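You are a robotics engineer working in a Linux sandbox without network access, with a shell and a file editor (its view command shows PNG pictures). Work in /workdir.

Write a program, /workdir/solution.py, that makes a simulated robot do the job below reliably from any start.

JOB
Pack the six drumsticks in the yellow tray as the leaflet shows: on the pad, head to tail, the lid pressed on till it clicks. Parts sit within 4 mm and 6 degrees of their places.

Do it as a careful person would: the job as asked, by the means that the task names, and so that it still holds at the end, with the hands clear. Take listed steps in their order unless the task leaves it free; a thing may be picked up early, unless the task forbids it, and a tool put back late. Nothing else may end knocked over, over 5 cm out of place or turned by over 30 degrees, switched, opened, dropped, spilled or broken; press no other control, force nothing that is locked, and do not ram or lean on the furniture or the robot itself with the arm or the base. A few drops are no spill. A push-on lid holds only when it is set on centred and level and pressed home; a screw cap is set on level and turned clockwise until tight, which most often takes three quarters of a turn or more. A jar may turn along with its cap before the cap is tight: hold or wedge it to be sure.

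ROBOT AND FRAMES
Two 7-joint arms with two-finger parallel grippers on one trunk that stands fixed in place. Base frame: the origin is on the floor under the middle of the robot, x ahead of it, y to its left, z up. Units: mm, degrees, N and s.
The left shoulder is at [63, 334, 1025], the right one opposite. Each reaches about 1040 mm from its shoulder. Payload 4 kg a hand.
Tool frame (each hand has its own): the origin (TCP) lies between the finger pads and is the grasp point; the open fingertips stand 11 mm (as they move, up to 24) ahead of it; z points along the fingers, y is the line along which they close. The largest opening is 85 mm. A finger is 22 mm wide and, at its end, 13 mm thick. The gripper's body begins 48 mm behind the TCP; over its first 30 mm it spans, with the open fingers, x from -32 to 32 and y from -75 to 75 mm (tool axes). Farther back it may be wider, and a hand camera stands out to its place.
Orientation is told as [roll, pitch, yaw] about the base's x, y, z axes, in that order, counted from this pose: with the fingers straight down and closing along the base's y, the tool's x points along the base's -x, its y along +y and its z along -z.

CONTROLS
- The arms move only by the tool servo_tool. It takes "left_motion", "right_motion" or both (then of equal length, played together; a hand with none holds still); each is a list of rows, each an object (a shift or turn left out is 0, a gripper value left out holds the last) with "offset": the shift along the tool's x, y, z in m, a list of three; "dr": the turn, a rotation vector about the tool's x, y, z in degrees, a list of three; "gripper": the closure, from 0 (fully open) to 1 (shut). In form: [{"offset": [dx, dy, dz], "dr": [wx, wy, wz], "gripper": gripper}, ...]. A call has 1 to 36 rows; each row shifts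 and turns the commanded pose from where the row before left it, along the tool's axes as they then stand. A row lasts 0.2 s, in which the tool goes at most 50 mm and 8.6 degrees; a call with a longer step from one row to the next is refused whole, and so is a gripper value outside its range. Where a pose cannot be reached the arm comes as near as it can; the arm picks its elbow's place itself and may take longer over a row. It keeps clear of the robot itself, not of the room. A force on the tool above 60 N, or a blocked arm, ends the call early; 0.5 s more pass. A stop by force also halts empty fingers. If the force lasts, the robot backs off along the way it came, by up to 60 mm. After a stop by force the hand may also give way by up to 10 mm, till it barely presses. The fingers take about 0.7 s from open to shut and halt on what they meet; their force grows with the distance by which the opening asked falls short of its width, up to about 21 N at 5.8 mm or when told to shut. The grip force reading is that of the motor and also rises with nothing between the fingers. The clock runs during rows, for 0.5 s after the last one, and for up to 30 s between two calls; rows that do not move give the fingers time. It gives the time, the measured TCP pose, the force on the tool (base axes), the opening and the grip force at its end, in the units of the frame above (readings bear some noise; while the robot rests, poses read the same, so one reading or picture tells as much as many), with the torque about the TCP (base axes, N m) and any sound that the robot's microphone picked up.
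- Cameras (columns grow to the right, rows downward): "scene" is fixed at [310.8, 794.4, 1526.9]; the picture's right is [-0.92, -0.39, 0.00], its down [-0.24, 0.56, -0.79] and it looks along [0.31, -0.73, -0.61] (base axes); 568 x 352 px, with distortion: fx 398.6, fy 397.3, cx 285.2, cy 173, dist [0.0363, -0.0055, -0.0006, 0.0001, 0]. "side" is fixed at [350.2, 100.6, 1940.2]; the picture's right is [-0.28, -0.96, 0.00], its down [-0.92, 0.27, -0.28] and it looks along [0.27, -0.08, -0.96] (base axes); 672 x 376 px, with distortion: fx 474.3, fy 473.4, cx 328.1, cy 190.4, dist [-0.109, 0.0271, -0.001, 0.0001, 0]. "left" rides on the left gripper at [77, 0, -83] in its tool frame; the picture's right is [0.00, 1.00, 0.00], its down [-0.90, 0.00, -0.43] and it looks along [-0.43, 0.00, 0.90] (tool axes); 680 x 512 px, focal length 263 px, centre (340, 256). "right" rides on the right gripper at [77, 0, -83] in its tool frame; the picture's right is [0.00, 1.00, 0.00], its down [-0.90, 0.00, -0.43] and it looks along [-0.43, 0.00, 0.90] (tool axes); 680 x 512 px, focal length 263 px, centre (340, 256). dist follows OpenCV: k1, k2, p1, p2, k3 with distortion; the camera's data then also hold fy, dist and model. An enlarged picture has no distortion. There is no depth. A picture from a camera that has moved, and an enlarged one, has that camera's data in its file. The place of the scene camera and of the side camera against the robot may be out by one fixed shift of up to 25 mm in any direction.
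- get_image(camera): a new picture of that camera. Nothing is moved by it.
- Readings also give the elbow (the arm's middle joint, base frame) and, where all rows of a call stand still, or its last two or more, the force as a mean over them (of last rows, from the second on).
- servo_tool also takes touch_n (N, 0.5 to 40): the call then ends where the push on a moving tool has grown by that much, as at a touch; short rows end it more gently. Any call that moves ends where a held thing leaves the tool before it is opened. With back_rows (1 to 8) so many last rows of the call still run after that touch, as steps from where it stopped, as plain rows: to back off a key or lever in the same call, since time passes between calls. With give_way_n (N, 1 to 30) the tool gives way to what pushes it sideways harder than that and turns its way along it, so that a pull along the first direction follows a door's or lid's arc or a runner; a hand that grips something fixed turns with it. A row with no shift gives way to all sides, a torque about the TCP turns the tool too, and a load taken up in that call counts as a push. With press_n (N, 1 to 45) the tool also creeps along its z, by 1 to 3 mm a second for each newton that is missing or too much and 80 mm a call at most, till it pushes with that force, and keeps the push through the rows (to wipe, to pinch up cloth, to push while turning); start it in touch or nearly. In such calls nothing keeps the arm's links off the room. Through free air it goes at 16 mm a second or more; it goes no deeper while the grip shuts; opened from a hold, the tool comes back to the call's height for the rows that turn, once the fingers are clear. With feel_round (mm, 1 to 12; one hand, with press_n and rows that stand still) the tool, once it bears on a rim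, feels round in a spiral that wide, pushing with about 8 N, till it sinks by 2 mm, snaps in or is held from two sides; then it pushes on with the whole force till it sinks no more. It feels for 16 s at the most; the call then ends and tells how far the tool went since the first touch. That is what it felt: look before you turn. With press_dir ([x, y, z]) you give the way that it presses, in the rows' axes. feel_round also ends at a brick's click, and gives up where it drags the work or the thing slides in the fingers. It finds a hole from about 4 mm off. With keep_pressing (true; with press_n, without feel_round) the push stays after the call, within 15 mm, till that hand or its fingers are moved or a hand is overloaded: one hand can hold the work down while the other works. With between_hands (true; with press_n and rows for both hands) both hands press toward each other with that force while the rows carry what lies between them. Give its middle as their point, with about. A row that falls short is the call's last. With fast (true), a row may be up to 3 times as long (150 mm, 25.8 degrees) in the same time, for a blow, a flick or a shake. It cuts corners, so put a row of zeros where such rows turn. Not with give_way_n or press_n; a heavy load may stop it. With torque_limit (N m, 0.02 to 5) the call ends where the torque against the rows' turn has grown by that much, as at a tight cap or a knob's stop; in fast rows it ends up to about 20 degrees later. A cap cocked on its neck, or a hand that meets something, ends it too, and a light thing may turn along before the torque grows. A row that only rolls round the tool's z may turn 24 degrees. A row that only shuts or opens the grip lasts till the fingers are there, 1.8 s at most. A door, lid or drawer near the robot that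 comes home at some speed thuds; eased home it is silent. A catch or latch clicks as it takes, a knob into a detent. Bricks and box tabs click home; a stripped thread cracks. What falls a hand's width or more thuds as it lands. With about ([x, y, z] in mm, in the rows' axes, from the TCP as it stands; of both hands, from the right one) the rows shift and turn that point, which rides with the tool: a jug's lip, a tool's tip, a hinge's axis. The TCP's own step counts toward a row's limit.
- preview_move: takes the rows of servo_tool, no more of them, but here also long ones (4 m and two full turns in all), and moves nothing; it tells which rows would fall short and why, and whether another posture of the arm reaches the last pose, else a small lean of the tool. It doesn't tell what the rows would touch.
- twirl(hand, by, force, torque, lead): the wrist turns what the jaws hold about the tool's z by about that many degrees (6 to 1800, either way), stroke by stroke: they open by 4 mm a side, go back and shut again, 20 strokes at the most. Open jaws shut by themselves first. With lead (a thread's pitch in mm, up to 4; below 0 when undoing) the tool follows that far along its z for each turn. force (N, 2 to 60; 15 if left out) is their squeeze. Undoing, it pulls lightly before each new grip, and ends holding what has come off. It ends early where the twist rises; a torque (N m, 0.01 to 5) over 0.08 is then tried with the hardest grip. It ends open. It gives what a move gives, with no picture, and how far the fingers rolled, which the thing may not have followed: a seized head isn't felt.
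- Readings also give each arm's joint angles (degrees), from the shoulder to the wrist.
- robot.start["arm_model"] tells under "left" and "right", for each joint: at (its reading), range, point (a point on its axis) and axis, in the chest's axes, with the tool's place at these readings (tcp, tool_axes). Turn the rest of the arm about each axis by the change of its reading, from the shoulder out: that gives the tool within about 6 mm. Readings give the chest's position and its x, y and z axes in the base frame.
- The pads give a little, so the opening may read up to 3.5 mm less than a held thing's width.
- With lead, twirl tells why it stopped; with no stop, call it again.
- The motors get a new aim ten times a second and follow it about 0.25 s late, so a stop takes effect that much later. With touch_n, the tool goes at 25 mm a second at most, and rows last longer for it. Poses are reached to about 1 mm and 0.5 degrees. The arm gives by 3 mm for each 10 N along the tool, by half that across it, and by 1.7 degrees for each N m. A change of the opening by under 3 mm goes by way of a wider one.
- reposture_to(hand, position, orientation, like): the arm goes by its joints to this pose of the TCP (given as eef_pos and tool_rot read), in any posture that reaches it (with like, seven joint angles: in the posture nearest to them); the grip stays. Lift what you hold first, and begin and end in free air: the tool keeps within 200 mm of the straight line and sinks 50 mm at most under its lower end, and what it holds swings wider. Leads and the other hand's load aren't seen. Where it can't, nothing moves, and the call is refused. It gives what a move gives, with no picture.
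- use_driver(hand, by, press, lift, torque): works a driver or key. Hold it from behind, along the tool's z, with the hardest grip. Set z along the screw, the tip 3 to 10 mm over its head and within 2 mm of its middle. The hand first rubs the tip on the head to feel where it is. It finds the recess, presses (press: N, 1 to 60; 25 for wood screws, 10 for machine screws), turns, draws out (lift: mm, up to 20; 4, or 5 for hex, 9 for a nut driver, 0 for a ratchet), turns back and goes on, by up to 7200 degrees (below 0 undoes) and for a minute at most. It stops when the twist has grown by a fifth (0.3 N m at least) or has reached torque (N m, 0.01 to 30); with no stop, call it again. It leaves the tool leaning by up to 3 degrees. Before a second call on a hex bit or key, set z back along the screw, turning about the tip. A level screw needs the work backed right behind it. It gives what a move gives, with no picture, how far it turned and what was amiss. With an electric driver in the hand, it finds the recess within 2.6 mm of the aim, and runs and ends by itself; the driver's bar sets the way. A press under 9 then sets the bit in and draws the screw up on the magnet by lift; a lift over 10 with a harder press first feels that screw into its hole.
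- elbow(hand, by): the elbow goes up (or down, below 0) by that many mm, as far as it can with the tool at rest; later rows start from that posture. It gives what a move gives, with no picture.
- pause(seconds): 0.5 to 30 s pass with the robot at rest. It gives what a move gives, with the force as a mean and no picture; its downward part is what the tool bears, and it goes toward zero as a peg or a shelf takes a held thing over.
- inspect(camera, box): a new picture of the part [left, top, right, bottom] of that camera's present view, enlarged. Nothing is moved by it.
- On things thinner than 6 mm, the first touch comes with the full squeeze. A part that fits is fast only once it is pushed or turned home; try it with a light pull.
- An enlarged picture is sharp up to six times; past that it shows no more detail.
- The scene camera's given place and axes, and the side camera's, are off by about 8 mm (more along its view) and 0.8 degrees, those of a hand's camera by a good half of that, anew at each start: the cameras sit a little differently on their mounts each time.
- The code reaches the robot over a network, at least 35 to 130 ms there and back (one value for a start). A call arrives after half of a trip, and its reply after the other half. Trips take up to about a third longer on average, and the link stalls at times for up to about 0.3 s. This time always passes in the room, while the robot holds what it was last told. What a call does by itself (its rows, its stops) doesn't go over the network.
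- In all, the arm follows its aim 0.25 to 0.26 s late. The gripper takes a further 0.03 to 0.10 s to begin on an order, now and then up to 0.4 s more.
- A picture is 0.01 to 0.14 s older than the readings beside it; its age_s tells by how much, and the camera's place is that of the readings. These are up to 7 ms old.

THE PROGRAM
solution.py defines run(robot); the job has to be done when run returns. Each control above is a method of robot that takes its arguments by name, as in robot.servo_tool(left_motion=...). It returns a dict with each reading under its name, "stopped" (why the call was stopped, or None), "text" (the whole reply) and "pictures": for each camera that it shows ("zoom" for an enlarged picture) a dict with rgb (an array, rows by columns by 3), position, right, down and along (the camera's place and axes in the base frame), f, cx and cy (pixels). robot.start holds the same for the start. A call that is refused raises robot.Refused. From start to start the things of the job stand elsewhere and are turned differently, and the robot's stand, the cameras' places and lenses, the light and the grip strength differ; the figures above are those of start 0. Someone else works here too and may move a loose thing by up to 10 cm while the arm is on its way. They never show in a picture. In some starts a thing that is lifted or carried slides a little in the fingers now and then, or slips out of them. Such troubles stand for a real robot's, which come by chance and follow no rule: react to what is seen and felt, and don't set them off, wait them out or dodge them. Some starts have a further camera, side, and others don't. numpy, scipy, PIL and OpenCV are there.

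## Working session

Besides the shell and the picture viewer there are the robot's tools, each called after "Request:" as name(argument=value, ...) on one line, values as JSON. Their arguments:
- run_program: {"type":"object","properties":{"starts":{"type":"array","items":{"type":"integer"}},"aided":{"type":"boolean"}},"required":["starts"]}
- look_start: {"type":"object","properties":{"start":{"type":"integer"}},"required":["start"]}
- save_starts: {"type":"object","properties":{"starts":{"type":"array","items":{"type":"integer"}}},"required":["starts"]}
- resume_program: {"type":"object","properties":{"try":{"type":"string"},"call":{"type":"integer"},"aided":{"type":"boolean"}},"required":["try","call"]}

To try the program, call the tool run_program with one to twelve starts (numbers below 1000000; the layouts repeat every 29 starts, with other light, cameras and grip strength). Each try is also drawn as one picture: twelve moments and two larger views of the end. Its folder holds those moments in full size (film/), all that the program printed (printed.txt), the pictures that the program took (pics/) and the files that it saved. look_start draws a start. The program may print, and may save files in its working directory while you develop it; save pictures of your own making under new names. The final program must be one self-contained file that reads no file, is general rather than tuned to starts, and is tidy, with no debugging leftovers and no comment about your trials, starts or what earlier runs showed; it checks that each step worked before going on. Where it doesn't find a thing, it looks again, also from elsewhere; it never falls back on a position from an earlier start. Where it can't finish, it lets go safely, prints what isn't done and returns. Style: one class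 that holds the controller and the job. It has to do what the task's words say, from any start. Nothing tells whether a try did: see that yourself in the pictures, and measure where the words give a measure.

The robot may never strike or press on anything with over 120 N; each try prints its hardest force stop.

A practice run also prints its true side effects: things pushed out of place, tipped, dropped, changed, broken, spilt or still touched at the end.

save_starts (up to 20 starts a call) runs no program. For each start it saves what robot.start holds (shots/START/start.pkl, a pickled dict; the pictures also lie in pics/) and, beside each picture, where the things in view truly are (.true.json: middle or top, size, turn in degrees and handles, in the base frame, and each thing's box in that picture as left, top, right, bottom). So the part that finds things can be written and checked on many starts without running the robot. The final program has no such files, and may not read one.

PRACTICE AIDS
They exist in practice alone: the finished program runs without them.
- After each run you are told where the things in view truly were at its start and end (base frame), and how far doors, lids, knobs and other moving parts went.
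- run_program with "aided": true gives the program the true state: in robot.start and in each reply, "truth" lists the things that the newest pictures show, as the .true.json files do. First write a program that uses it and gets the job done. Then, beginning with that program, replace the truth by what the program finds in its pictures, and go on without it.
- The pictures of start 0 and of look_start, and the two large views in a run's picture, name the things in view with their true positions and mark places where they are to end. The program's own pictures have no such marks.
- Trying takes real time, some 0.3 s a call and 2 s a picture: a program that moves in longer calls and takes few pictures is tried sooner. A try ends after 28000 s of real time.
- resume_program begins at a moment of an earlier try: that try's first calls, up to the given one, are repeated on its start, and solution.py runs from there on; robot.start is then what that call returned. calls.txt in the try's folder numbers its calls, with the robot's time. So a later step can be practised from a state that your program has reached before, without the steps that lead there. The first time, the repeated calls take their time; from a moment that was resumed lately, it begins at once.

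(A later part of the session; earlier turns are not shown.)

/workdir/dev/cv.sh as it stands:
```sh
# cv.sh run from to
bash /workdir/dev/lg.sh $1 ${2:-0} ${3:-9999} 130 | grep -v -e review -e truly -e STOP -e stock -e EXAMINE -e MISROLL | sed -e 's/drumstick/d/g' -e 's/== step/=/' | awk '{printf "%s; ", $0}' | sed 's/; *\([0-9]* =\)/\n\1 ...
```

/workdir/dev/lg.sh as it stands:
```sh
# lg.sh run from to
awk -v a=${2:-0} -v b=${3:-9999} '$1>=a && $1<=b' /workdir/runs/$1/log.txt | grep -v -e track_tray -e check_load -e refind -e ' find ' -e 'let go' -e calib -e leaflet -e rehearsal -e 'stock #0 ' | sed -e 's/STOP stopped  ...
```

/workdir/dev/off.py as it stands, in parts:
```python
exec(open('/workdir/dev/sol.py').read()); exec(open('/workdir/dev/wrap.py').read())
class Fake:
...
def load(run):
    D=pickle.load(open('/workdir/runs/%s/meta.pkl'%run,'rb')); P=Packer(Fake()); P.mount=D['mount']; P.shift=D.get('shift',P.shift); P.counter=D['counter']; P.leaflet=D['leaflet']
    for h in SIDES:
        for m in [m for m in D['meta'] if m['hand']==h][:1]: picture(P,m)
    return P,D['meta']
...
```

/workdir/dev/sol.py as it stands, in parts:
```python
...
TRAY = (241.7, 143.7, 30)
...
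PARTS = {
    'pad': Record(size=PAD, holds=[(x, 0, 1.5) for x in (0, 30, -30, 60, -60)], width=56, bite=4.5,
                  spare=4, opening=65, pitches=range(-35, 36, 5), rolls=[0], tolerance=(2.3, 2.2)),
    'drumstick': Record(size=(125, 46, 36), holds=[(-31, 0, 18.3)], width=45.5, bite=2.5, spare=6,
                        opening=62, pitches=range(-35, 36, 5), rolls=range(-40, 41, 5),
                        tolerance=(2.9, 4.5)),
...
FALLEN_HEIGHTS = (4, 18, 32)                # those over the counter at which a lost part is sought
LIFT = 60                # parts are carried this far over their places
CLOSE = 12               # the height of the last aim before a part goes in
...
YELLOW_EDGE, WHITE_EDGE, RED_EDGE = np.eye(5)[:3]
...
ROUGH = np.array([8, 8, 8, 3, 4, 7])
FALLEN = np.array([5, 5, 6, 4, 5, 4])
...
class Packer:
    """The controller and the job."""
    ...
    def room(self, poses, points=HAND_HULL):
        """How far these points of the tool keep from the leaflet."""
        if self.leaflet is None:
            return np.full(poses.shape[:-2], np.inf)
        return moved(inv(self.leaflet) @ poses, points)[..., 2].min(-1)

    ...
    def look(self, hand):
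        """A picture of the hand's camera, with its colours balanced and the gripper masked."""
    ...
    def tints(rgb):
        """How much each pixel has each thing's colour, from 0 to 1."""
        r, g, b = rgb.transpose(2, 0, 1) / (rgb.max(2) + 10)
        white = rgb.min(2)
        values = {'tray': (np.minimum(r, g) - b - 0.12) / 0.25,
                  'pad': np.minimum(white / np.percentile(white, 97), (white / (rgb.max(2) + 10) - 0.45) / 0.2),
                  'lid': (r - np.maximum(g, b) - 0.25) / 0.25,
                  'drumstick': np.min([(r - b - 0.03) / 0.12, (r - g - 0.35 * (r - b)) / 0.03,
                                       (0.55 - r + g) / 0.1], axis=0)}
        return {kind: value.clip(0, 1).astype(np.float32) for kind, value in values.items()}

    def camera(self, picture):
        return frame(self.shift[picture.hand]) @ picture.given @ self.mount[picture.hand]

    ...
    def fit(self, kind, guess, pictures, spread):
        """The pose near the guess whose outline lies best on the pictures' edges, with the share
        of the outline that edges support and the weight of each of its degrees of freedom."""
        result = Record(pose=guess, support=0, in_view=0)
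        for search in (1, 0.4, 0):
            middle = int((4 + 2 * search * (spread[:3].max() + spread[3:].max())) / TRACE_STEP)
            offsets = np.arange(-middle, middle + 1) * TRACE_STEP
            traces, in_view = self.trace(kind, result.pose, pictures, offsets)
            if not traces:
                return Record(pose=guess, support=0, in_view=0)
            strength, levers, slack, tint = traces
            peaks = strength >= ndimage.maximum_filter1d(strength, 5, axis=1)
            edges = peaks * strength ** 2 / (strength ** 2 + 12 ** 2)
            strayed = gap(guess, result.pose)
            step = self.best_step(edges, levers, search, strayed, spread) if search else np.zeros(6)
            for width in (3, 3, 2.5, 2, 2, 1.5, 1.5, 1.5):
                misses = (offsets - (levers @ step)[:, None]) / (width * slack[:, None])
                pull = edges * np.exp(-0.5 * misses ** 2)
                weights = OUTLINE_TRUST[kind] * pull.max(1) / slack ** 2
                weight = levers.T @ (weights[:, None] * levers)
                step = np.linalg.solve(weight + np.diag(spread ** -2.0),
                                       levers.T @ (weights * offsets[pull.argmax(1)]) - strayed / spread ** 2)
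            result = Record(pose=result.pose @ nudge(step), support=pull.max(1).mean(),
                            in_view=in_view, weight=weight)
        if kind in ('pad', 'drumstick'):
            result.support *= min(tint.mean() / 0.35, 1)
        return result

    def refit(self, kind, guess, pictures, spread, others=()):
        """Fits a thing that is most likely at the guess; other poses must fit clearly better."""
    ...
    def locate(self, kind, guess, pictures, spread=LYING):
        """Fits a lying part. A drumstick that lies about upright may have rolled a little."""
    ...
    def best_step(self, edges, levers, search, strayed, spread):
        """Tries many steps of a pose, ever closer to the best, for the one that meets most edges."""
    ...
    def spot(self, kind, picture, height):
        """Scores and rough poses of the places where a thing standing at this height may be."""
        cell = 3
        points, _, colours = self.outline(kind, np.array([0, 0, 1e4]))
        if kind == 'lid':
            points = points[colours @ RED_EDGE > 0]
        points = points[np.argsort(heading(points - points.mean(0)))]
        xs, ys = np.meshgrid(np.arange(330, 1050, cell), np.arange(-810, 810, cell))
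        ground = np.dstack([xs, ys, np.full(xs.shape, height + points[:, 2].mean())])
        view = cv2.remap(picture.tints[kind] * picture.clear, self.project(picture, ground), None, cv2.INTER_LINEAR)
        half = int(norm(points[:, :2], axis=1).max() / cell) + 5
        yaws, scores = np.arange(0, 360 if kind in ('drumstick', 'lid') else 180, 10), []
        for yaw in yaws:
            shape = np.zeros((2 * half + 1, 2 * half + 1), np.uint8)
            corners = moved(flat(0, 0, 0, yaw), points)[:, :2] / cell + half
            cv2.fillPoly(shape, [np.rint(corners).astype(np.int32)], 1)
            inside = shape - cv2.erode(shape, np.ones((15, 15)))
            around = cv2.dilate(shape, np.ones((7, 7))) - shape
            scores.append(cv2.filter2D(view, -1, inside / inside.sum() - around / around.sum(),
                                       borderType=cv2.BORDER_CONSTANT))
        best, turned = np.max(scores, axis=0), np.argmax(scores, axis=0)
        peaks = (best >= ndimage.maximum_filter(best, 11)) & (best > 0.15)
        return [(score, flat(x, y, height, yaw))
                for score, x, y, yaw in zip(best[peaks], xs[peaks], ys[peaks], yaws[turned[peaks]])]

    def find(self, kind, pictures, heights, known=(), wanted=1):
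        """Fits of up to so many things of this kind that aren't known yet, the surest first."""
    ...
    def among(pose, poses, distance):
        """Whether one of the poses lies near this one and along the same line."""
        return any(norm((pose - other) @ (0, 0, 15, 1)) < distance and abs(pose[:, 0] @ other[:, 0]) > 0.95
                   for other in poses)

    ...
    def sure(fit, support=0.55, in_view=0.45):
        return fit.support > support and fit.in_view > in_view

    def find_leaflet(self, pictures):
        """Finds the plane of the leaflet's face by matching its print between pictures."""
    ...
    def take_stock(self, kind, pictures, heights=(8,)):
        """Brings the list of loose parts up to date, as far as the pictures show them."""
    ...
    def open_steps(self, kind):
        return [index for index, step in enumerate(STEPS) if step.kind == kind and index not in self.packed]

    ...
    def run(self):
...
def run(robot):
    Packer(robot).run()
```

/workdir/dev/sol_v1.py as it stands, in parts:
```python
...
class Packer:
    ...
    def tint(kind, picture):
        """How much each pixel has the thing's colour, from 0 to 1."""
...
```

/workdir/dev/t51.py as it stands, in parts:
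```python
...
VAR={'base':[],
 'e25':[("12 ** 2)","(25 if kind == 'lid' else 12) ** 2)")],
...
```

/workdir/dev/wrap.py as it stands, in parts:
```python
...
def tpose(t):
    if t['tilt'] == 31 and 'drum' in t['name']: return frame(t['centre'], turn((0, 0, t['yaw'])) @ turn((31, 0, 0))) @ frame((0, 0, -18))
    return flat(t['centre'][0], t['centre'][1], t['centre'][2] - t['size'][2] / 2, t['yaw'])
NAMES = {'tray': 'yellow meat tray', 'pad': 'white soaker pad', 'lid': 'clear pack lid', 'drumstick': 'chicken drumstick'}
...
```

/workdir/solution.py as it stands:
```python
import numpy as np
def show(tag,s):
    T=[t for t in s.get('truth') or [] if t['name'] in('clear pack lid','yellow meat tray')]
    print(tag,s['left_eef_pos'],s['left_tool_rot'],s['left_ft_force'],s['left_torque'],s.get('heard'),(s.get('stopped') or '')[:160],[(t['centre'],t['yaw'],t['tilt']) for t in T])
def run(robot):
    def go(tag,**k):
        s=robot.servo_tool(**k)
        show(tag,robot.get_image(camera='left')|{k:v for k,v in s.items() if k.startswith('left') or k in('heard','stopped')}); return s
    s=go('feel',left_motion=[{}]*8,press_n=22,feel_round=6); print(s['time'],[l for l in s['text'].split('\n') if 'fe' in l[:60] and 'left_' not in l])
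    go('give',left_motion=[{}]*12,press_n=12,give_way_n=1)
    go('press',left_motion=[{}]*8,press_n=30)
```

```bash
cd /workdir && python - <<'E'
s=open('dev/sol.py').read()
def rep(a,b):
    global s
    assert s.count(a)==1,(a,s.count(a)); s=s.replace(a,b)
a=s.index("        r, g, b = rgb.transpose(2, 0, 1) / (rgb.max(2) + 10)"); b=s.index("        return {kind: value.clip(0, 1)")
s=s[:a]+'''        r, g, b = rgb.transpose(2, 0, 1) / (rgb.max(2) + 10)
        white, pale = rgb.min(2), np.min([r, g, b], axis=0)
        skin = np.min([(r - b - 0.03) / 0.12, (r - g - 0.35 * (r - b)) / 0.03, (0.55 - r + g) / 0.1], axis=0)
        glare = (rgb[..., 0] > 0.98 * rgb.max()) & (pale > 0.65)     # may hide any pale colour
        values = {'tray': (np.minimum(r, g) - b - 0.12) / 0.25,
                  'pad': np.minimum(white / np.percentile(white, 97), (pale - 0.45) / 0.2),
                  'lid': (r - np.maximum(g, b) - 0.25) / 0.25,
                  'drumstick': np.maximum(skin, 0.4 * glare)}
'''+s[b:]
open('dev/sol.py','w').write(s)
E
cd dev; cat > t53.py <<'E'
exec(open('off.py').read())
import sys,glob
gain=float(sys.argv[1])
for r in sorted(glob.glob('../runs/%s/meta.pkl'%sys.argv[2])):
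    D=pickle.load(open(r,'rb')); M=D['meta']; run=r.split('/')[2]
    if not M or not M[0]['truth']: continue
    P=Packer(Fake()); P.mount,P.shift,P.counter=D['mount'],D['shift'],D['counter']
    def pic(m):
        d=dict(m); d['rgb']=np.clip(cv2.imdecode(m['png'],1)*gain,0,255).astype(np.uint8); P.robot.shot=d; P.state=m['state']; return P.look(m['hand'])
    pics=[pic(m) for m in M[:6]]; P.tray=M[18]['tray']; T={(t['name'],tuple(t['centre'])):t for m in M[:6] for t in m['truth']}.values()
    out=[]
    if not P.find_leaflet(pics): out.append('NO LEAFLET')
    f=P.find('tray',pics,[P.counter])
    if not f or norm((f[0].pose-P.tray)[:3,3])>8: out.append('NO TRAY')
    for kind in PARTS:
        P.take_stock(kind,pics); tt=[tpose(t) for t in T if t['name']==NAMES[kind]]
        e=[min(norm((p-t)[:3,3]) for t in tt) for p in P.loose[kind]]
        if len(e)<len(P.open_steps(kind)) or max(e)>7: out.append('%s %s'%(kind,np.round(e)))
    print(run[9:],*out,end='; ',flush=True)
print()
E
(python t53.py 1 '032_*'; python t53.py 0.7 '032_*') > /tmp/a.txt & (python t53.py 1.35 '032_*';  python t53.py 1.35 '023_*') > /tmp/b.txt; wait; cat /tmp/a.txt /tmp/b.txt
```

```text
Still running in the background as job /tmp/bash_jobs.1000/7f3d94f58a02 (pid 5035).
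```

```bash
cat /tmp/bash_jobs.1000/7f3d94f58a02/stdout /tmp/bash_jobs.1000/7f3d94f58a02/stderr
```

```text
1007; 2033; 2040; 2052; 2054; 2074; 2091; 2098; 2109; 2113; 
1007; 2033; 2040; 2052; 2054; 2074; 2091; 2098; 2109; 2113; 
1007; 2033 lid []; 2040; 2052 drumstick [2. 3. 2. 3. 3.]; 2054 lid []; 2074 lid []; 2091; 2098; 2109; 2113; 
1; 10; 16 drumstick [3. 3. 8. 3. 2. 3.]; 2; 4; 6; 7; 8; 
```

```bash
cd /workdir/dev; cat > t54.py <<'E'
exec(open('off.py').read())
import sys,glob
np.set_printoptions(precision=2)
for run,gain in [a.split(':') for a in sys.argv[1:]]:
    gain=float(gain); D=pickle.load(open('../runs/032_start%s/meta.pkl'%run,'rb')); M=D['meta']
    P=Packer(Fake()); P.mount,P.shift,P.counter,P.leaflet=D['mount'],D['shift'],D['counter'],D['leaflet']
    def pic(m):
        d=dict(m); d['rgb']=np.clip(cv2.imdecode(m['png'],1)*gain,0,255).astype(np.uint8); P.robot.shot=d; P.state=m['state']; return P.look(m['hand'])
    sets=[M[:6]]; [pic(m) for m in M[:6]]
    v=[i for i,m in enumerate(M[:-1]) if m['caller']=='views'==M[i+1]['caller'] and i>(100 if run=='2033' else 0)]
    sets+=[M[i:i+2] for i in v[::max(len(v)//8,1)]]
    good=[];bad=[]
    for ms in sets:
        pics=[pic(m) for m in ms]; tt=[tpose(t) for m in ms for t in m['truth'] if t['name']==NAMES['lid']]
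        hints=sorted([h for p,z in product(pics,P.counter+np.array((8,) if len(ms)>2 else FALLEN_HEIGHTS)) for h in P.spot('lid',p,z) if P.room(h[1],np.zeros((1,3)))>0],key=lambda h:-h[0])
        tried=[];g=[];b=[]
        for s,pose in hints:
            if P.among(pose,tried,10): continue
            tried.append(pose); f=P.fit('lid',pose,pics,ROUGH)
            if P.sure(f,0.45): f=P.locate('lid',f.pose,pics,FALLEN)
            d=min([norm((f.pose-t)[:3,3]) for t in tt],default=999)
            if f.in_view>0.45: (g if d<15 else b).append((round(f.support,2),int(d)))
            if len(tried)==15: break
        print(run,gain,len(ms),'true',max(g,default='')[:1],'false',sorted(b)[::-1][:2],end=' | ')
    print()
E
(python t54.py 2033:1 2054:1.35 > /tmp/a.txt & python t54.py 2074:1 2109:1 2091:1 > /tmp/b.txt; wait); cat /tmp/a.txt /tmp/b.txt | sed 's/np.float[0-9]*(\([0-9.]*\))/\1/g'
```

```text
2033 1.0 6 true (0.81,) false [(0.57, 889), (0.57, 34)] | 2033 1.0 2 true (0.62,) false [(0.57, 28), (0.57, 28)] | 2033 1.0 2 true  false [(0.67, 844), (0.6, 766)] | 2033 1.0 2 true  false [] | 2033 1.0 2 true (0.55,) false [(0.53, 28), (0.53, 28)] | 2033 1.0 2 true (0.62,) false [(0.56, 28), (0.56, 28)] | 2033 1.0 2 true (0.58,) false [(0.57, 15), (0.56, 28)] | 2033 1.0 2 true (0.6,) false [(0.65, 268), (0.58, 212)] | 2033 1.0 2 true  false [(0.34, 822), (0.33, 750)] | 
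2054 1.35 6 true (0.59,) false [(0.52, 916), (0.5, 29)] | 2054 1.35 2 true  false [] | 2054 1.35 2 true  false [] | 2054 1.35 2 true  false [] | 2054 1.35 2 true  false [] | 2054 1.35 2 true  false [] | 2054 1.35 2 true  false [(0.58, 852), (0.57, 861)] | 
2074 1.0 6 true (0.9,) false [(0.6, 34), (0.41, 860)] | 2074 1.0 2 true (0.7,) false [(0.94, 19), (0.93, 30)] | 2074 1.0 2 true (0.96,) false [(0.95, 22), (0.92, 37)] | 2074 1.0 2 true  false [(0.4, 906), (0.39, 904)] | 2074 1.0 2 true  false [(0.35, 367), (0.33, 405)] | 2074 1.0 2 true (0.49,) false [(0.74, 42), (0.74, 25)] | 2074 1.0 2 true  false [] | 2074 1.0 2 true (0.73,) false [(0.45, 28), (0.45, 28)] | 2074 1.0 2 true  false [] | 2074 1.0 2 true (0.98,) false [(0.97, 20), (0.96, 25)] | 2074 1.0 2 true (0.95,) false [(0.93, 19), (0.93, 16)] | 
2109 1.0 6 true (0.94,) false [(0.6, 32), (0.54, 923)] | 2109 1.0 2 true  false [] | 2109 1.0 2 true  false [] | 2109 1.0 2 true  false [] | 2109 1.0 2 true  false [(0.43, 899), (0.42, 936)] | 2109 1.0 2 true  false [] | 2109 1.0 2 true  false [] | 2109 1.0 2 true (0.92,) false [(0.9, 44), (0.78, 56)] | 2109 1.0 2 true  false [] | 2109 1.0 2 true  false [(0.67, 895), (0.45, 826)] | 
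2091 1.0 6 true (0.9,) false [(0.59, 33), (0.37, 45)] | 2091 1.0 2 true  false [] | 2091 1.0 2 true  false [(0.54, 842), (0.54, 814)] | 
```

```bash
cd /workdir/dev && cat > var51.py <<'E'
def PW(n,t): return [("0.45 * WHITE_EDGE","1 * WHITE_EDGE"),("'lid': 1}","'lid': %s}"%t),
  ("self.best_step(edges, levers","self.best_step(edges**%s, levers"%n),
  ("pull = edges * np.exp(-0.5 * misses ** 2)","bell = np.exp(-0.5 * misses ** 2); pull = edges**%s * bell"%n),
  ("support=pull.max(1).mean()","support=(edges*bell).max(1).mean()")]
VAR['p2']=PW(2,1); VAR['p3']=PW(3,1); VAR['p5']=PW(5,1); VAR['p3t.5']=PW(3,.5)
E
python t51.py base p2 p3 > /tmp/a.txt & python t51.py p5 p3t.5 > /tmp/b.txt; wait; cat /tmp/a.txt /tmp/b.txt
```

```text
base    normal 1.0 rms [0.78 0.06 0.12 0.97 0.92 1.84 0.33 0.41 0.23] maxtilt [0.96 1.49] sup [0.74 0.79 0.84]
base    normal 1.5 rms [1.36 0.16 0.42 1.28 1.07 1.76 0.52 1.03 0.24] maxtilt [0.95 2.16] sup [0.5  0.62 0.69]
base    2033   1.0 rms [2.3  0.24 0.29 1.02 1.06 2.8  0.7  1.29 0.3 ] maxtilt [1.09 2.2 ] sup [0.49 0.56 0.64]
p2      normal 1.0 rms [0.79 0.06 0.12 0.97 0.92 1.84 0.36 0.42 0.23] maxtilt [1.01 1.51] sup [0.78 0.85 0.91]
p2      normal 1.5 rms [1.46 0.17 0.48 1.31 1.11 1.82 0.58 1.05 0.24] maxtilt [1.06 2.23] sup [0.5  0.65 0.78]
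p2      2033   1.0 rms [3.61 3.11 1.6  1.35 4.41 3.55 5.14 1.8  0.33] maxtilt [16.29  4.42] sup [0.5  0.59 0.72]
p3      normal 1.0 rms [0.79 0.06 0.12 0.99 0.92 1.83 0.34 0.4  0.23] maxtilt [0.94 1.44] sup [0.78 0.86 0.9 ]
p3      normal 1.5 rms [1.38 0.16 0.42 1.27 1.08 1.78 0.54 1.01 0.24] maxtilt [1.  2.1] sup [0.5  0.64 0.78]
p3      2033   1.0 rms [3.61 3.5  1.51 1.43 5.19 4.1  5.82 1.93 0.4 ] maxtilt [15.73  4.37] sup [0.49 0.59 0.73]
p5      normal 1.0 rms [0.78 0.06 0.11 0.97 0.9  1.83 0.31 0.4  0.22] maxtilt [0.92 1.46] sup [0.78 0.85 0.9 ]
p5      normal 1.5 rms [1.25 0.14 0.35 1.25 1.04 1.68 0.47 0.96 0.23] maxtilt [0.92 2.05] sup [0.5  0.64 0.78]
p5      2033   1.0 rms [3.17 3.54 1.   1.17 3.71 3.55 3.87 1.39 0.35] maxtilt [6.77 3.03] sup [0.49 0.58 0.71]
p3t.5   normal 1.0 rms [0.85 0.04 0.15 1.02 0.9  1.68 0.22 0.5  0.23] maxtilt [0.59 1.73] sup [0.78 0.85 0.9 ]
p3t.5   normal 1.5 rms [1.54 0.28 0.64 1.42 1.3  1.65 1.04 1.05 0.24] maxtilt [4.58 2.33] sup [0.5  0.64 0.78]
p3t.5   2033   1.0 rms [3.26 3.17 1.09 1.17 3.37 3.5  3.41 1.41 0.35] maxtilt [6.02 2.99] sup [0.49 0.58 0.7 ]
```

```bash
cd /workdir && python - <<'E'
s=open('dev/sol.py').read()
def rep(a,b):
    global s
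    assert s.count(a)==1,(a,s.count(a)); s=s.replace(a,b)
rep("""            result.support *= min(tint.mean() / 0.35, 1)
""","""            result.support *= min(tint.mean() / 0.35, 1)
        elif kind == 'lid':
            result.support *= 1.15     # makes up for the low weight of the label's white edges
""")
rep("""        peaks = (best >= ndimage.maximum_filter(best, 11)) & (best > 0.15)
""","""        in_sight = norm((ground - self.camera(picture)[:3, 3])[..., :2], axis=2) < SIGHT
        peaks = (best >= ndimage.maximum_filter(best, 11)) & (best > 0.15) & in_sight
""")
rep("LIFT = 60 ","SIGHT = 480              # things farther from under the camera look too small to be told apart\nLIFT = 60 ")
open('dev/sol.py','w').write(s)
E
cd dev; timeout 550 python t53.py 1 '032_*' > /tmp/a.txt & cd /workdir/dev; timeout 550 python t53.py 1.35 '032_start20[357]*' > /tmp/b.txt; wait; cat /tmp/a.txt /tmp/b.txt; cd ..; cat dev/sol.py dev/wrap.py > solution.py; python -c "import solution"; for r in 2109 2074; do bash dev/cv.sh 032_start$r 0 9999 200 | grep -e SEEK -e False -e ASIDE -e failed; done
```

```text
1007; 2033; 2040; 2052; 2054; 2074; 2091; 2098; 2109; 2113; 
2033 lid []; 2052 drumstick [2. 3. 2. 3. 2.]; 2054 lid []; 2074; 
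90 = 0 pad left at [556 306 857] slopes [ 0 -0] flip 0 lean [0 0] cost 2 ;  118 pick False w 64.2 0.1
177 = 2 d right at [ 573 -346 845] slopes [0 0] flip 180 lean [0 0] cost 51 ;  190 pick True w 45.4 26.4;  192 TRAVEL failed right [617.6 -78 945.2];  193 PLACE failed;  193 SEEK d [ 593 -245 905]
240 = 3 d right at [ 599 -546 841] slopes [-0 0] flip 0 lean [ 0 -0] cost 44 ;  253 pick True w 29.7 0.2;  254 PLACE failed;  254 SEEK d [ 598 -546 902]
362 = 6 d right at [ 618 -264 863] slopes [ 3 69] flip 1 lean [-39 -1] cost 240 ASIDE [ 577 -435 845];  373 pick False w 62.5 0
380 = 6 d right at [ 614 -255 847] slopes [ -2 -31] flip 180 lean [15 -0] cost 127 ASIDE [ 610 -248 844];  399 pick True w 43.5 25.9
274 = 5 d right at [ 709 -385 844] slopes [-0 0] flip 180 lean [-0 -0] cost 34 ;  285 pick False w 61.4 0.1;  285 SEEK d [ 709 -386 843]
```

Request:
run_program(starts=[2033,2052,2054,2109,1003,1005], aided=true)

```text
start 2033: the program ran to its end; ended at 366 s after 262 calls; force stops 0; side effects: none; picture: runs/035_start2033/film.png
truly, at the start (base frame, mm): yellow meat tray middle [631.0, 29.0, 855.0], turned 134.0 degrees; white soaker pad middle [557.0, 325.0, 859.0], turned -90.0 degrees; chicken drumstick middle [561.0, -279.0, 862.0], turned 135.0 degrees; chicken drumstick middle [543.0, -504.0, 858.0], turned -170.0 degrees; chicken drumstick middle [578.0, -382.0, 862.0], turned 176.0 degrees; chicken drumstick middle [710.0, -209.0, 862.0], turned -174.0 degrees; chicken drumstick middle [708.0, -297.0, 862.0], turned 9.0 degrees; chicken drumstick middle [709.0, -384.0, 862.0], turned -6.0 degrees; clear pack lid middle [692.0, 325.0, 867.0], turned -90.0 degrees; blue parts tray middle [642.0, 325.0, 849.0], turned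 -90.0 degrees; steel chicken tray middle [642.0, -295.0, 846.0], turned -90.0 degrees
truly, at the end (base frame, mm): yellow meat tray middle [633.0, 31.0, 855.0], turned 134.0 degrees; white soaker pad middle [634.0, 30.0, 845.0], turned -46.0 degrees; chicken drumstick middle [566.0, 95.0, 865.0], turned 44.0 degrees; chicken drumstick middle [596.0, 71.0, 865.0], turned -136.0 degrees; chicken drumstick middle [648.0, 19.0, 865.0], turned -136.0 degrees; chicken drumstick middle [697.0, -34.0, 865.0], turned -136.0 degrees; chicken drumstick middle [670.0, -12.0, 865.0], turned 45.0 degrees; chicken drumstick middle [620.0, 40.0, 865.0], turned 44.0 degrees; clear pack lid middle [633.0, 31.0, 887.0], turned -46.0 degrees; blue parts tray middle [642.0, 325.0, 849.0], turned -90.0 degrees; steel chicken tray middle [642.0, -295.0, 846.0], turned -90.0 degrees
== step 9 pick False 1 | Six drumsticks are packed on the pad and the lid has clicked. real 412

start 2052: the program ran to its end; ended at 458 s after 354 calls; force stops 0; side effects: none; picture: runs/035_start2052/film.png
truly, at the start (base frame, mm): yellow meat tray middle [643.0, 27.0, 855.0], turned -79.0 degrees; white soaker pad middle [607.0, 325.0, 859.0], turned -90.0 degrees; chicken drumstick middle [603.0, -534.0, 858.0], turned -39.0 degrees; chicken drumstick middle [624.0, -295.0, 862.0], turned -12.0 degrees; chicken drumstick middle [628.0, -382.0, 862.0], turned 176.0 degrees; chicken drumstick middle [760.0, -209.0, 862.0], turned -174.0 degrees; chicken drumstick middle [758.0, -297.0, 862.0], turned 9.0 degrees; chicken drumstick middle [759.0, -384.0, 862.0], turned -6.0 degrees; clear pack lid middle [742.0, 325.0, 867.0], turned -90.0 degrees; blue parts tray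 middle [692.0, 325.0, 849.0], turned -90.0 degrees; steel chicken tray middle [692.0, -295.0, 846.0], turned -90.0 degrees; drumstick pack leaflet middle [932.0, -10.0, 973.0], turned -90.0 degrees
truly, at the end (base frame, mm): yellow meat tray middle [644.0, 24.0, 855.0], turned -78.0 degrees; white soaker pad middle [644.0, 23.0, 845.0], turned -78.0 degrees; chicken drumstick middle [648.0, 6.0, 865.0], turned -168.0 degrees; chicken drumstick middle [638.0, 41.0, 865.0], turned 12.0 degrees; chicken drumstick middle [665.0, -65.0, 865.0], turned -169.0 degrees; chicken drumstick middle [635.0, 79.0, 865.0], turned -168.0 degrees; chicken drumstick middle [652.0, -29.0, 865.0], turned 12.0 degrees; chicken drumstick middle [624.0, 113.0, 865.0], turned 12.0 degrees; clear pack lid middle [644.0, 24.0, 887.0], turned -78.0 degrees; blue parts tray middle [692.0, 325.0, 849.0], turned -90.0 degrees; steel chicken tray middle [692.0, -295.0, 846.0], turned -90.0 degrees
== step 11 EXAMINE 3 | Six drumsticks are packed on the pad and the lid has clicked. real 510

start 2054: the program ran to its end; ended at 410 s after 301 calls; force stops 0; side effects: none; picture: runs/035_start2054/film.png
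truly, at the start (base frame, mm): yellow meat tray middle [639.0, 57.0, 855.0], turned -70.0 degrees; white soaker pad middle [557.0, 375.0, 859.0], turned -90.0 degrees; chicken drumstick middle [576.0, -157.0, 862.0], turned 7.0 degrees; chicken drumstick middle [574.0, -245.0, 862.0], turned -12.0 degrees; chicken drumstick middle [578.0, -332.0, 862.0], turned 176.0 degrees; chicken drumstick middle [710.0, -159.0, 862.0], turned -174.0 degrees; chicken drumstick middle [708.0, -247.0, 862.0], turned 9.0 degrees; chicken drumstick middle [610.0, -482.0, 858.0], turned -35.0 degrees; clear pack lid middle [692.0, 375.0, 867.0], turned -90.0 degrees; steel chicken tray middle [642.0, -245.0, 846.0], turned -90.0 degrees; blue parts tray middle [642.0, 375.0, 849.0], turned -90.0 degrees
truly, at the end (base frame, mm): yellow meat tray middle [639.0, 56.0, 855.0], turned -70.0 degrees; white soaker pad middle [639.0, 56.0, 845.0], turned -70.0 degrees; chicken drumstick middle [620.0, 107.0, 865.0], turned -160.0 degrees; chicken drumstick middle [607.0, 142.0, 865.0], turned 20.0 degrees; chicken drumstick middle [672.0, -30.0, 865.0], turned -161.0 degrees; chicken drumstick middle [646.0, 40.0, 865.0], turned -160.0 degrees; chicken drumstick middle [655.0, 2.0, 865.0], turned 20.0 degrees; chicken drumstick middle [630.0, 73.0, 865.0], turned 20.0 degrees; clear pack lid middle [639.0, 56.0, 887.0], turned 110.0 degrees; blue parts tray middle [642.0, 375.0, 849.0], turned -90.0 degrees; steel chicken tray middle [642.0, -245.0, 846.0], turned -90.0 degrees
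== step 9 EXAMINE 1 | Six drumsticks are packed on the pad and the lid has clicked. real 487

start 2109: the program ran to its end; ended at 496 s after 337 calls; force stops 0; side effects: none; picture: runs/035_start2109/film.png
truly, at the start (base frame, mm): yellow meat tray middle [625.0, -40.0, 855.0], turned 19.0 degrees; white soaker pad middle [557.0, 306.0, 859.0], turned -86.0 degrees; chicken drumstick middle [576.0, -257.0, 862.0], turned 7.0 degrees; chicken drumstick middle [574.0, -345.0, 862.0], turned -12.0 degrees; chicken drumstick middle [578.0, -432.0, 862.0], turned 176.0 degrees; chicken drumstick middle [710.0, -259.0, 862.0], turned -174.0 degrees; chicken drumstick middle [708.0, -347.0, 862.0], turned 9.0 degrees; chicken drumstick middle [600.0, -546.0, 858.0], turned -49.0 degrees; clear pack lid middle [692.0, 316.0, 867.0], turned -86.0 degrees; steel chicken tray middle [642.0, -345.0, 846.0], turned -90.0 degrees
truly, at the end (base frame, mm): yellow meat tray middle [626.0, -41.0, 855.0], turned 19.0 degrees; white soaker pad middle [626.0, -42.0, 845.0], turned -160.0 degrees; chicken drumstick middle [576.0, -56.0, 865.0], turned -72.0 degrees; chicken drumstick middle [540.0, -74.0, 865.0], turned 110.0 degrees; chicken drumstick middle [609.0, -48.0, 865.0], turned 109.0 degrees; chicken drumstick middle [643.0, -34.0, 865.0], turned -71.0 degrees; chicken drumstick middle [709.0, -11.0, 865.0], turned -70.0 degrees; chicken drumstick middle [678.0, -24.0, 865.0], turned 109.0 degrees; clear pack lid middle [626.0, -41.0, 887.0], turned 20.0 degrees; steel chicken tray middle [642.0, -345.0, 846.0], turned -90.0 degrees; blue parts tray middle [642.0, 312.0, 849.0], turned -86.0 degrees
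truly, parts that move: bucket handle turns from 93 (shut) to -93 (open) degrees: 93 at the start, 93 to 93 on the way, 93 at the end
== step 13 left the tool 3 SLIDE 2 ASIDE 1 SEEK 3 failed 4 EXAMINE 3 | Six drumsticks are packed on the pad and the lid has clicked. real 556

start 1003: the program ran to its end; ended at 427 s after 297 calls; force stops 0; side effects: none; picture: runs/035_start1003/film.png
truly, at the start (base frame, mm): yellow meat tray middle [569.0, 5.0, 855.0], turned -87.0 degrees; white soaker pad middle [554.0, 356.0, 859.0], turned -86.0 degrees; chicken drumstick middle [576.0, -207.0, 862.0], turned 7.0 degrees; chicken drumstick middle [574.0, -295.0, 862.0], turned -12.0 degrees; chicken drumstick middle [578.0, -382.0, 862.0], turned 176.0 degrees; chicken drumstick middle [708.0, -80.0, 858.0], turned 85.0 degrees; chicken drumstick middle [708.0, -297.0, 862.0], turned 9.0 degrees; chicken drumstick middle [605.0, -510.0, 858.0], turned -165.0 degrees; clear pack lid middle [689.0, 366.0, 867.0], turned -86.0 degrees; steel chicken tray middle [642.0, -295.0, 846.0], turned -90.0 degrees
truly, at the end (base frame, mm): yellow meat tray middle [569.0, 6.0, 855.0], turned -87.0 degrees; white soaker pad middle [569.0, 6.0, 845.0], turned -88.0 degrees; chicken drumstick middle [561.0, 100.0, 865.0], turned 2.0 degrees; chicken drumstick middle [569.0, -51.0, 865.0], turned 3.0 degrees; chicken drumstick middle [574.0, -85.0, 865.0], turned -178.0 degrees; chicken drumstick middle [568.0, 61.0, 865.0], turned -177.0 degrees; chicken drumstick middle [566.0, 26.0, 865.0], turned 2.0 degrees; chicken drumstick middle [570.0, -12.0, 865.0], turned -178.0 degrees; clear pack lid middle [569.0, 6.0, 887.0], turned 92.0 degrees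; blue parts tray middle [639.0, 362.0, 849.0], turned -86.0 degrees; steel chicken tray middle [642.0, -295.0, 846.0], turned -90.0 degrees
== step 10 SEEK 2 failed 2 EXAMINE 2 | Six drumsticks are packed on the pad and the lid has clicked. real 495

start 1005: the program ran to its end; ended at 557 s after 378 calls; force stops 0; side effects: none; picture: runs/035_start1005/film.png
truly, at the start (base frame, mm): yellow meat tray middle [632.0, 32.0, 855.0], turned 2.0 degrees; white soaker pad middle [557.0, 325.0, 859.0], turned -90.0 degrees; chicken drumstick middle [530.0, -110.0, 858.0], turned 176.0 degrees; chicken drumstick middle [545.0, -226.0, 862.0], turned -110.0 degrees; chicken drumstick middle [604.0, -517.0, 858.0], turned -19.0 degrees; chicken drumstick middle [710.0, -209.0, 862.0], turned -174.0 degrees; chicken drumstick middle [708.0, -297.0, 862.0], turned 9.0 degrees; chicken drumstick middle [709.0, -384.0, 862.0], turned -6.0 degrees; clear pack lid middle [692.0, 325.0, 867.0], turned -90.0 degrees; blue parts tray middle [642.0, 325.0, 849.0], turned -90.0 degrees; steel chicken tray middle [642.0, -295.0, 846.0], turned -90.0 degrees
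truly, at the end (base frame, mm): yellow meat tray middle [631.0, 33.0, 855.0], turned 2.0 degrees; white soaker pad middle [632.0, 32.0, 845.0], turned -178.0 degrees; chicken drumstick middle [722.0, 39.0, 865.0], turned -88.0 degrees; chicken drumstick middle [614.0, 32.0, 865.0], turned 92.0 degrees; chicken drumstick middle [685.0, 33.0, 865.0], turned 92.0 degrees; chicken drumstick middle [649.0, 36.0, 865.0], turned -88.0 degrees; chicken drumstick middle [540.0, 27.0, 865.0], turned 92.0 degrees; chicken drumstick middle [577.0, 33.0, 865.0], turned -88.0 degrees; clear pack lid middle [631.0, 33.0, 887.0], turned 3.0 degrees; blue parts tray middle [642.0, 325.0, 849.0], turned -90.0 degrees; steel chicken tray middle [642.0, -295.0, 846.0], turned -90.0 degrees
truly, parts that move: bucket handle turns from 93 (shut) to -93 (open) degrees: 93 at the start, 93 to 93 on the way, 93 at the end
== step 12 left the tool 2 ASIDE 1 SEEK 1 failed 2 EXAMINE 2 | Six drumsticks are packed on the pad and the lid has clicked. real 619
```

```bash
cd /workdir && cat > dev/t55.py <<'E'
import glob,re,sys,numpy as np
np.set_printoptions(precision=2,suppress=True,linewidth=170)
T=[];D=[]
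for f in sorted(sum([glob.glob('/workdir/runs/%s_*/log.txt'%a) for a in sys.argv[1:]],[])):
    L=open(f).read().split('\n'); idx=[i for i,l in enumerate(L) if ' truly ' in l]
    if not idx: continue
    g=lambda l:np.array([x.replace('TILT','').split()[:6 if 'review' in l else 4] for x in re.findall(r'\(([^)]*)\)',l)],float)
    t=g(L[idx[-1]])[1:]; m=g(L[idx[-1]-1])
    if len(t)!=6: continue
    T.append(t); D.append(m[:,[1,2,5]]-t[:,[0,1,3]])
    if np.hypot(t[:,0],t[:,1]).max()>2.4: k=np.hypot(t[:,0],t[:,1]).argmax(); print(f.split('/')[3],'step',k+1,'true',t[k],'seen',m[k])
T=np.array(T);D=np.array(D); print(len(T),'mean by step x',T[...,0].mean(0),'y',T[...,1].mean(0)); print('std x',T[...,0].std(0),'y',T[...,1].std(0))
print('dist pct',np.percentile(np.hypot(T[...,0],T[...,1]),[50,90,99,100]),'yaw max',np.abs(T[...,3]).max()); print('meas err mean',D.mean((0,1)),'std',D.std((0,1)),'max',np.abs(D).max((0,1)))
E
python dev/t55.py 032 035; python dev/t55.py 021 022 023 | tail -4; for r in 2052 2054 2109 2033; do bash dev/cv.sh 035_start$r 0 9999 130 | awk '{print $1,$3,$4,$0}' | sed 's/slopes//; s/flip.*cost//' | cut -d' ' -f4- | cut -c1-110 | awk '{k=$3} k==p{print q; print} {p=k; q=$0}' | uniq; echo; done
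```

```text
032_start1007 step 6 true [ 2.9 -0.1  0.  -0. ] seen [ 0.84  2.5   0.2   0.2  -0.   -0.1 ]
032_start2040 step 6 true [ 0.9 -3.   0.  -0. ] seen [ 0.72  1.9  -1.5   0.2   0.1  -0.3 ]
032_start2054 step 5 true [-0.1 -2.4  0.  -0. ] seen [ 0.81 -0.3  -1.9  -0.1   0.1   1.2 ]
032_start2074 step 3 true [ 2.1 -1.3  0.  -1. ] seen [ 0.91  1.3  -0.9   1.   -0.   -0.2 ]
032_start2091 step 4 true [-2.1 -1.8  0.  -1. ] seen [ 0.84 -2.1  -1.6   0.6   0.   -0.9 ]
032_start2109 step 6 true [ 0.3 -2.9  0.   1. ] seen [ 0.77  1.4  -2.2   0.2   0.1   0.1 ]
035_start1003 step 5 true [-0.3  2.9  0.  -1. ] seen [ 0.89 -0.3   1.9   0.3  -0.   -0.7 ]
022_start3 step 1 true [ 3.4  0.   0.  -1. ] seen [ 0.87  2.5  -0.    0.2   0.   -0.5 ]
022_start5 step 4 true [-1.1  2.6  0.  -2. ] seen [ 0.9 -1.   1.8  0.4 -0.1 -1.2]
022_start9 step 5 true [ 1.7 -3.1  0.  -0. ] seen [ 0.88  1.5  -2.4   0.2   0.1   0.4 ]
023_start1 step 5 true [ 2.5  0.1  0.  -0. ] seen [0.89 1.3  0.   0.5  0.   0.5 ]

 81 = 0 pad left at [608 323 857]  [ 0 -1]  1 ;  105 pick True w 55.9 31.1


 76 = 0 pad left at [557 373 858]  [ 0 -1]  1 ;  101 pick True w 56.1 28.5

90 = 0 pad left at [556 305 857]  [ 0 -0]  2 ;  112 pick True w 56.3 25.5;  116 TRAVEL failed left [
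126 = 0 pad left at [620 -30 846]  [-0 3]  0 SLIDE between [624 -40 843]
152 = 0 pad left at [623 -38 845]  [-0 1]  0 SLIDE between [624 -42 843]
180 = 1 d right at [ 707 -348 845]  [0 0]  79 ;  192 pick True w 29.6 0;  193 PLACE failed;  193 S
205 = 1 d right at [ 573 -346 844]  [-0 0]  55 ;  218 pick True w 45.2 26.1
328 = 5 d right at [ 709 -259 844]  [-0 0]  42 ;  341 pick True w 30.3 0;  342 PLACE failed;  342 SE
355 = 5 d right at [ 709 -259 843]  [-0 0]  42 ;  370 pick True w 45.3 25.9
384 = 6 d right at [ 703 -350 846]  [-1 31]  129 ASIDE [ 578 -432 844];  402 pick True w 43.4 26.3
421 = 6 d right at [ 578 -432 843]  [-0 -0]  28 ;  432 pick True w 44.5 25.4

314 = 7 lid left at [695 325 845]  [-1 5]  8 ;  329 pick False w 66.3 0
329 = 7 lid left at [691 325 846]  [-1 -2]  6 ;  345 pick True w 46 37.6;  357 HEARD snap; 
Traceback (most recent call last):
  File "/workdir/dev/t55.py", line 10, in <module>
    T.append(t); D.append(m[:,[1,2,5]]-t[:,[0,1,3]])
                          ~~~~~~~~~~~~^~~~~~~~~~~~~
ValueError: operands could not be broadcast together with shapes (7,3) (6,3) 
Traceback (most recent call last):
  File "/workdir/dev/t55.py", line 10, in <module>
    T.append(t); D.append(m[:,[1,2,5]]-t[:,[0,1,3]])
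                          ~~~~~~~~~~~~^~~~~~~~~~~~~
ValueError: operands could not be broadcast together with shapes (7,3) (6,3) 
```

```bash
cd /workdir && ls dev runs | head -120 && wc -l dev/sol.py dev/wrap.py solution.py
```

```text
dev:
aided.py
base.py
cal.py
cal0.pkl
cams.npy
cv.sh
e1.py
e2.py
e3.py
e4.py
e5.py
edge.npy
inst.pkl
leaf.py
lg.sh
lids.pkl
mont.py
off.py
pd.sh
reachstat.py
shape.py
shape2.py
skin.npy
sol.py
sol_v1.py
sol_v2.py
sol_v3.py
stat.py
stat2.py
t1.py
t10.py
t11.py
t12.py
t13.py
t14.py
t15.py
t16.py
t17.py
t18.py
t19.py
t2.py
t20.py
t21.py
t22.py
t23.py
t24.py
t25.py
t26.py
t27.py
t28.py
t29.py
t3.py
t30.py
t31.py
t32.py
t33.py
t4.py
t40.py
t41.py
t42.py
t43.py
t44.py
t45.py
t46.py
t47.py
t48.py
t5.py
t50.py
t51.py
t52.py
t53.py
t54.py
t55.py
t6.py
t7.py
t8.py
t9.py
tab.npy
truth.py
var51.py
wrap.py

runs:
003_start0
004_start0
005_start0
006_start0
007_start0
008_start0
008_start4
009_start0
010_start0
011_start0
011_start2
011_start23
011_start9
012_start0
012_start2
012_start4
012_start9
013_start0
014_start0
014_start1
014_start16
014_start2
014_start23
014_start3
014_start5
014_start9
015_start1
016_start10
016_start13
016_start28
016_start6
016_start7
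016_start8
017_start11
017_start12
017_start14
  1442 dev/sol.py
   129 dev/wrap.py
  1571 solution.py
  3142 total
```

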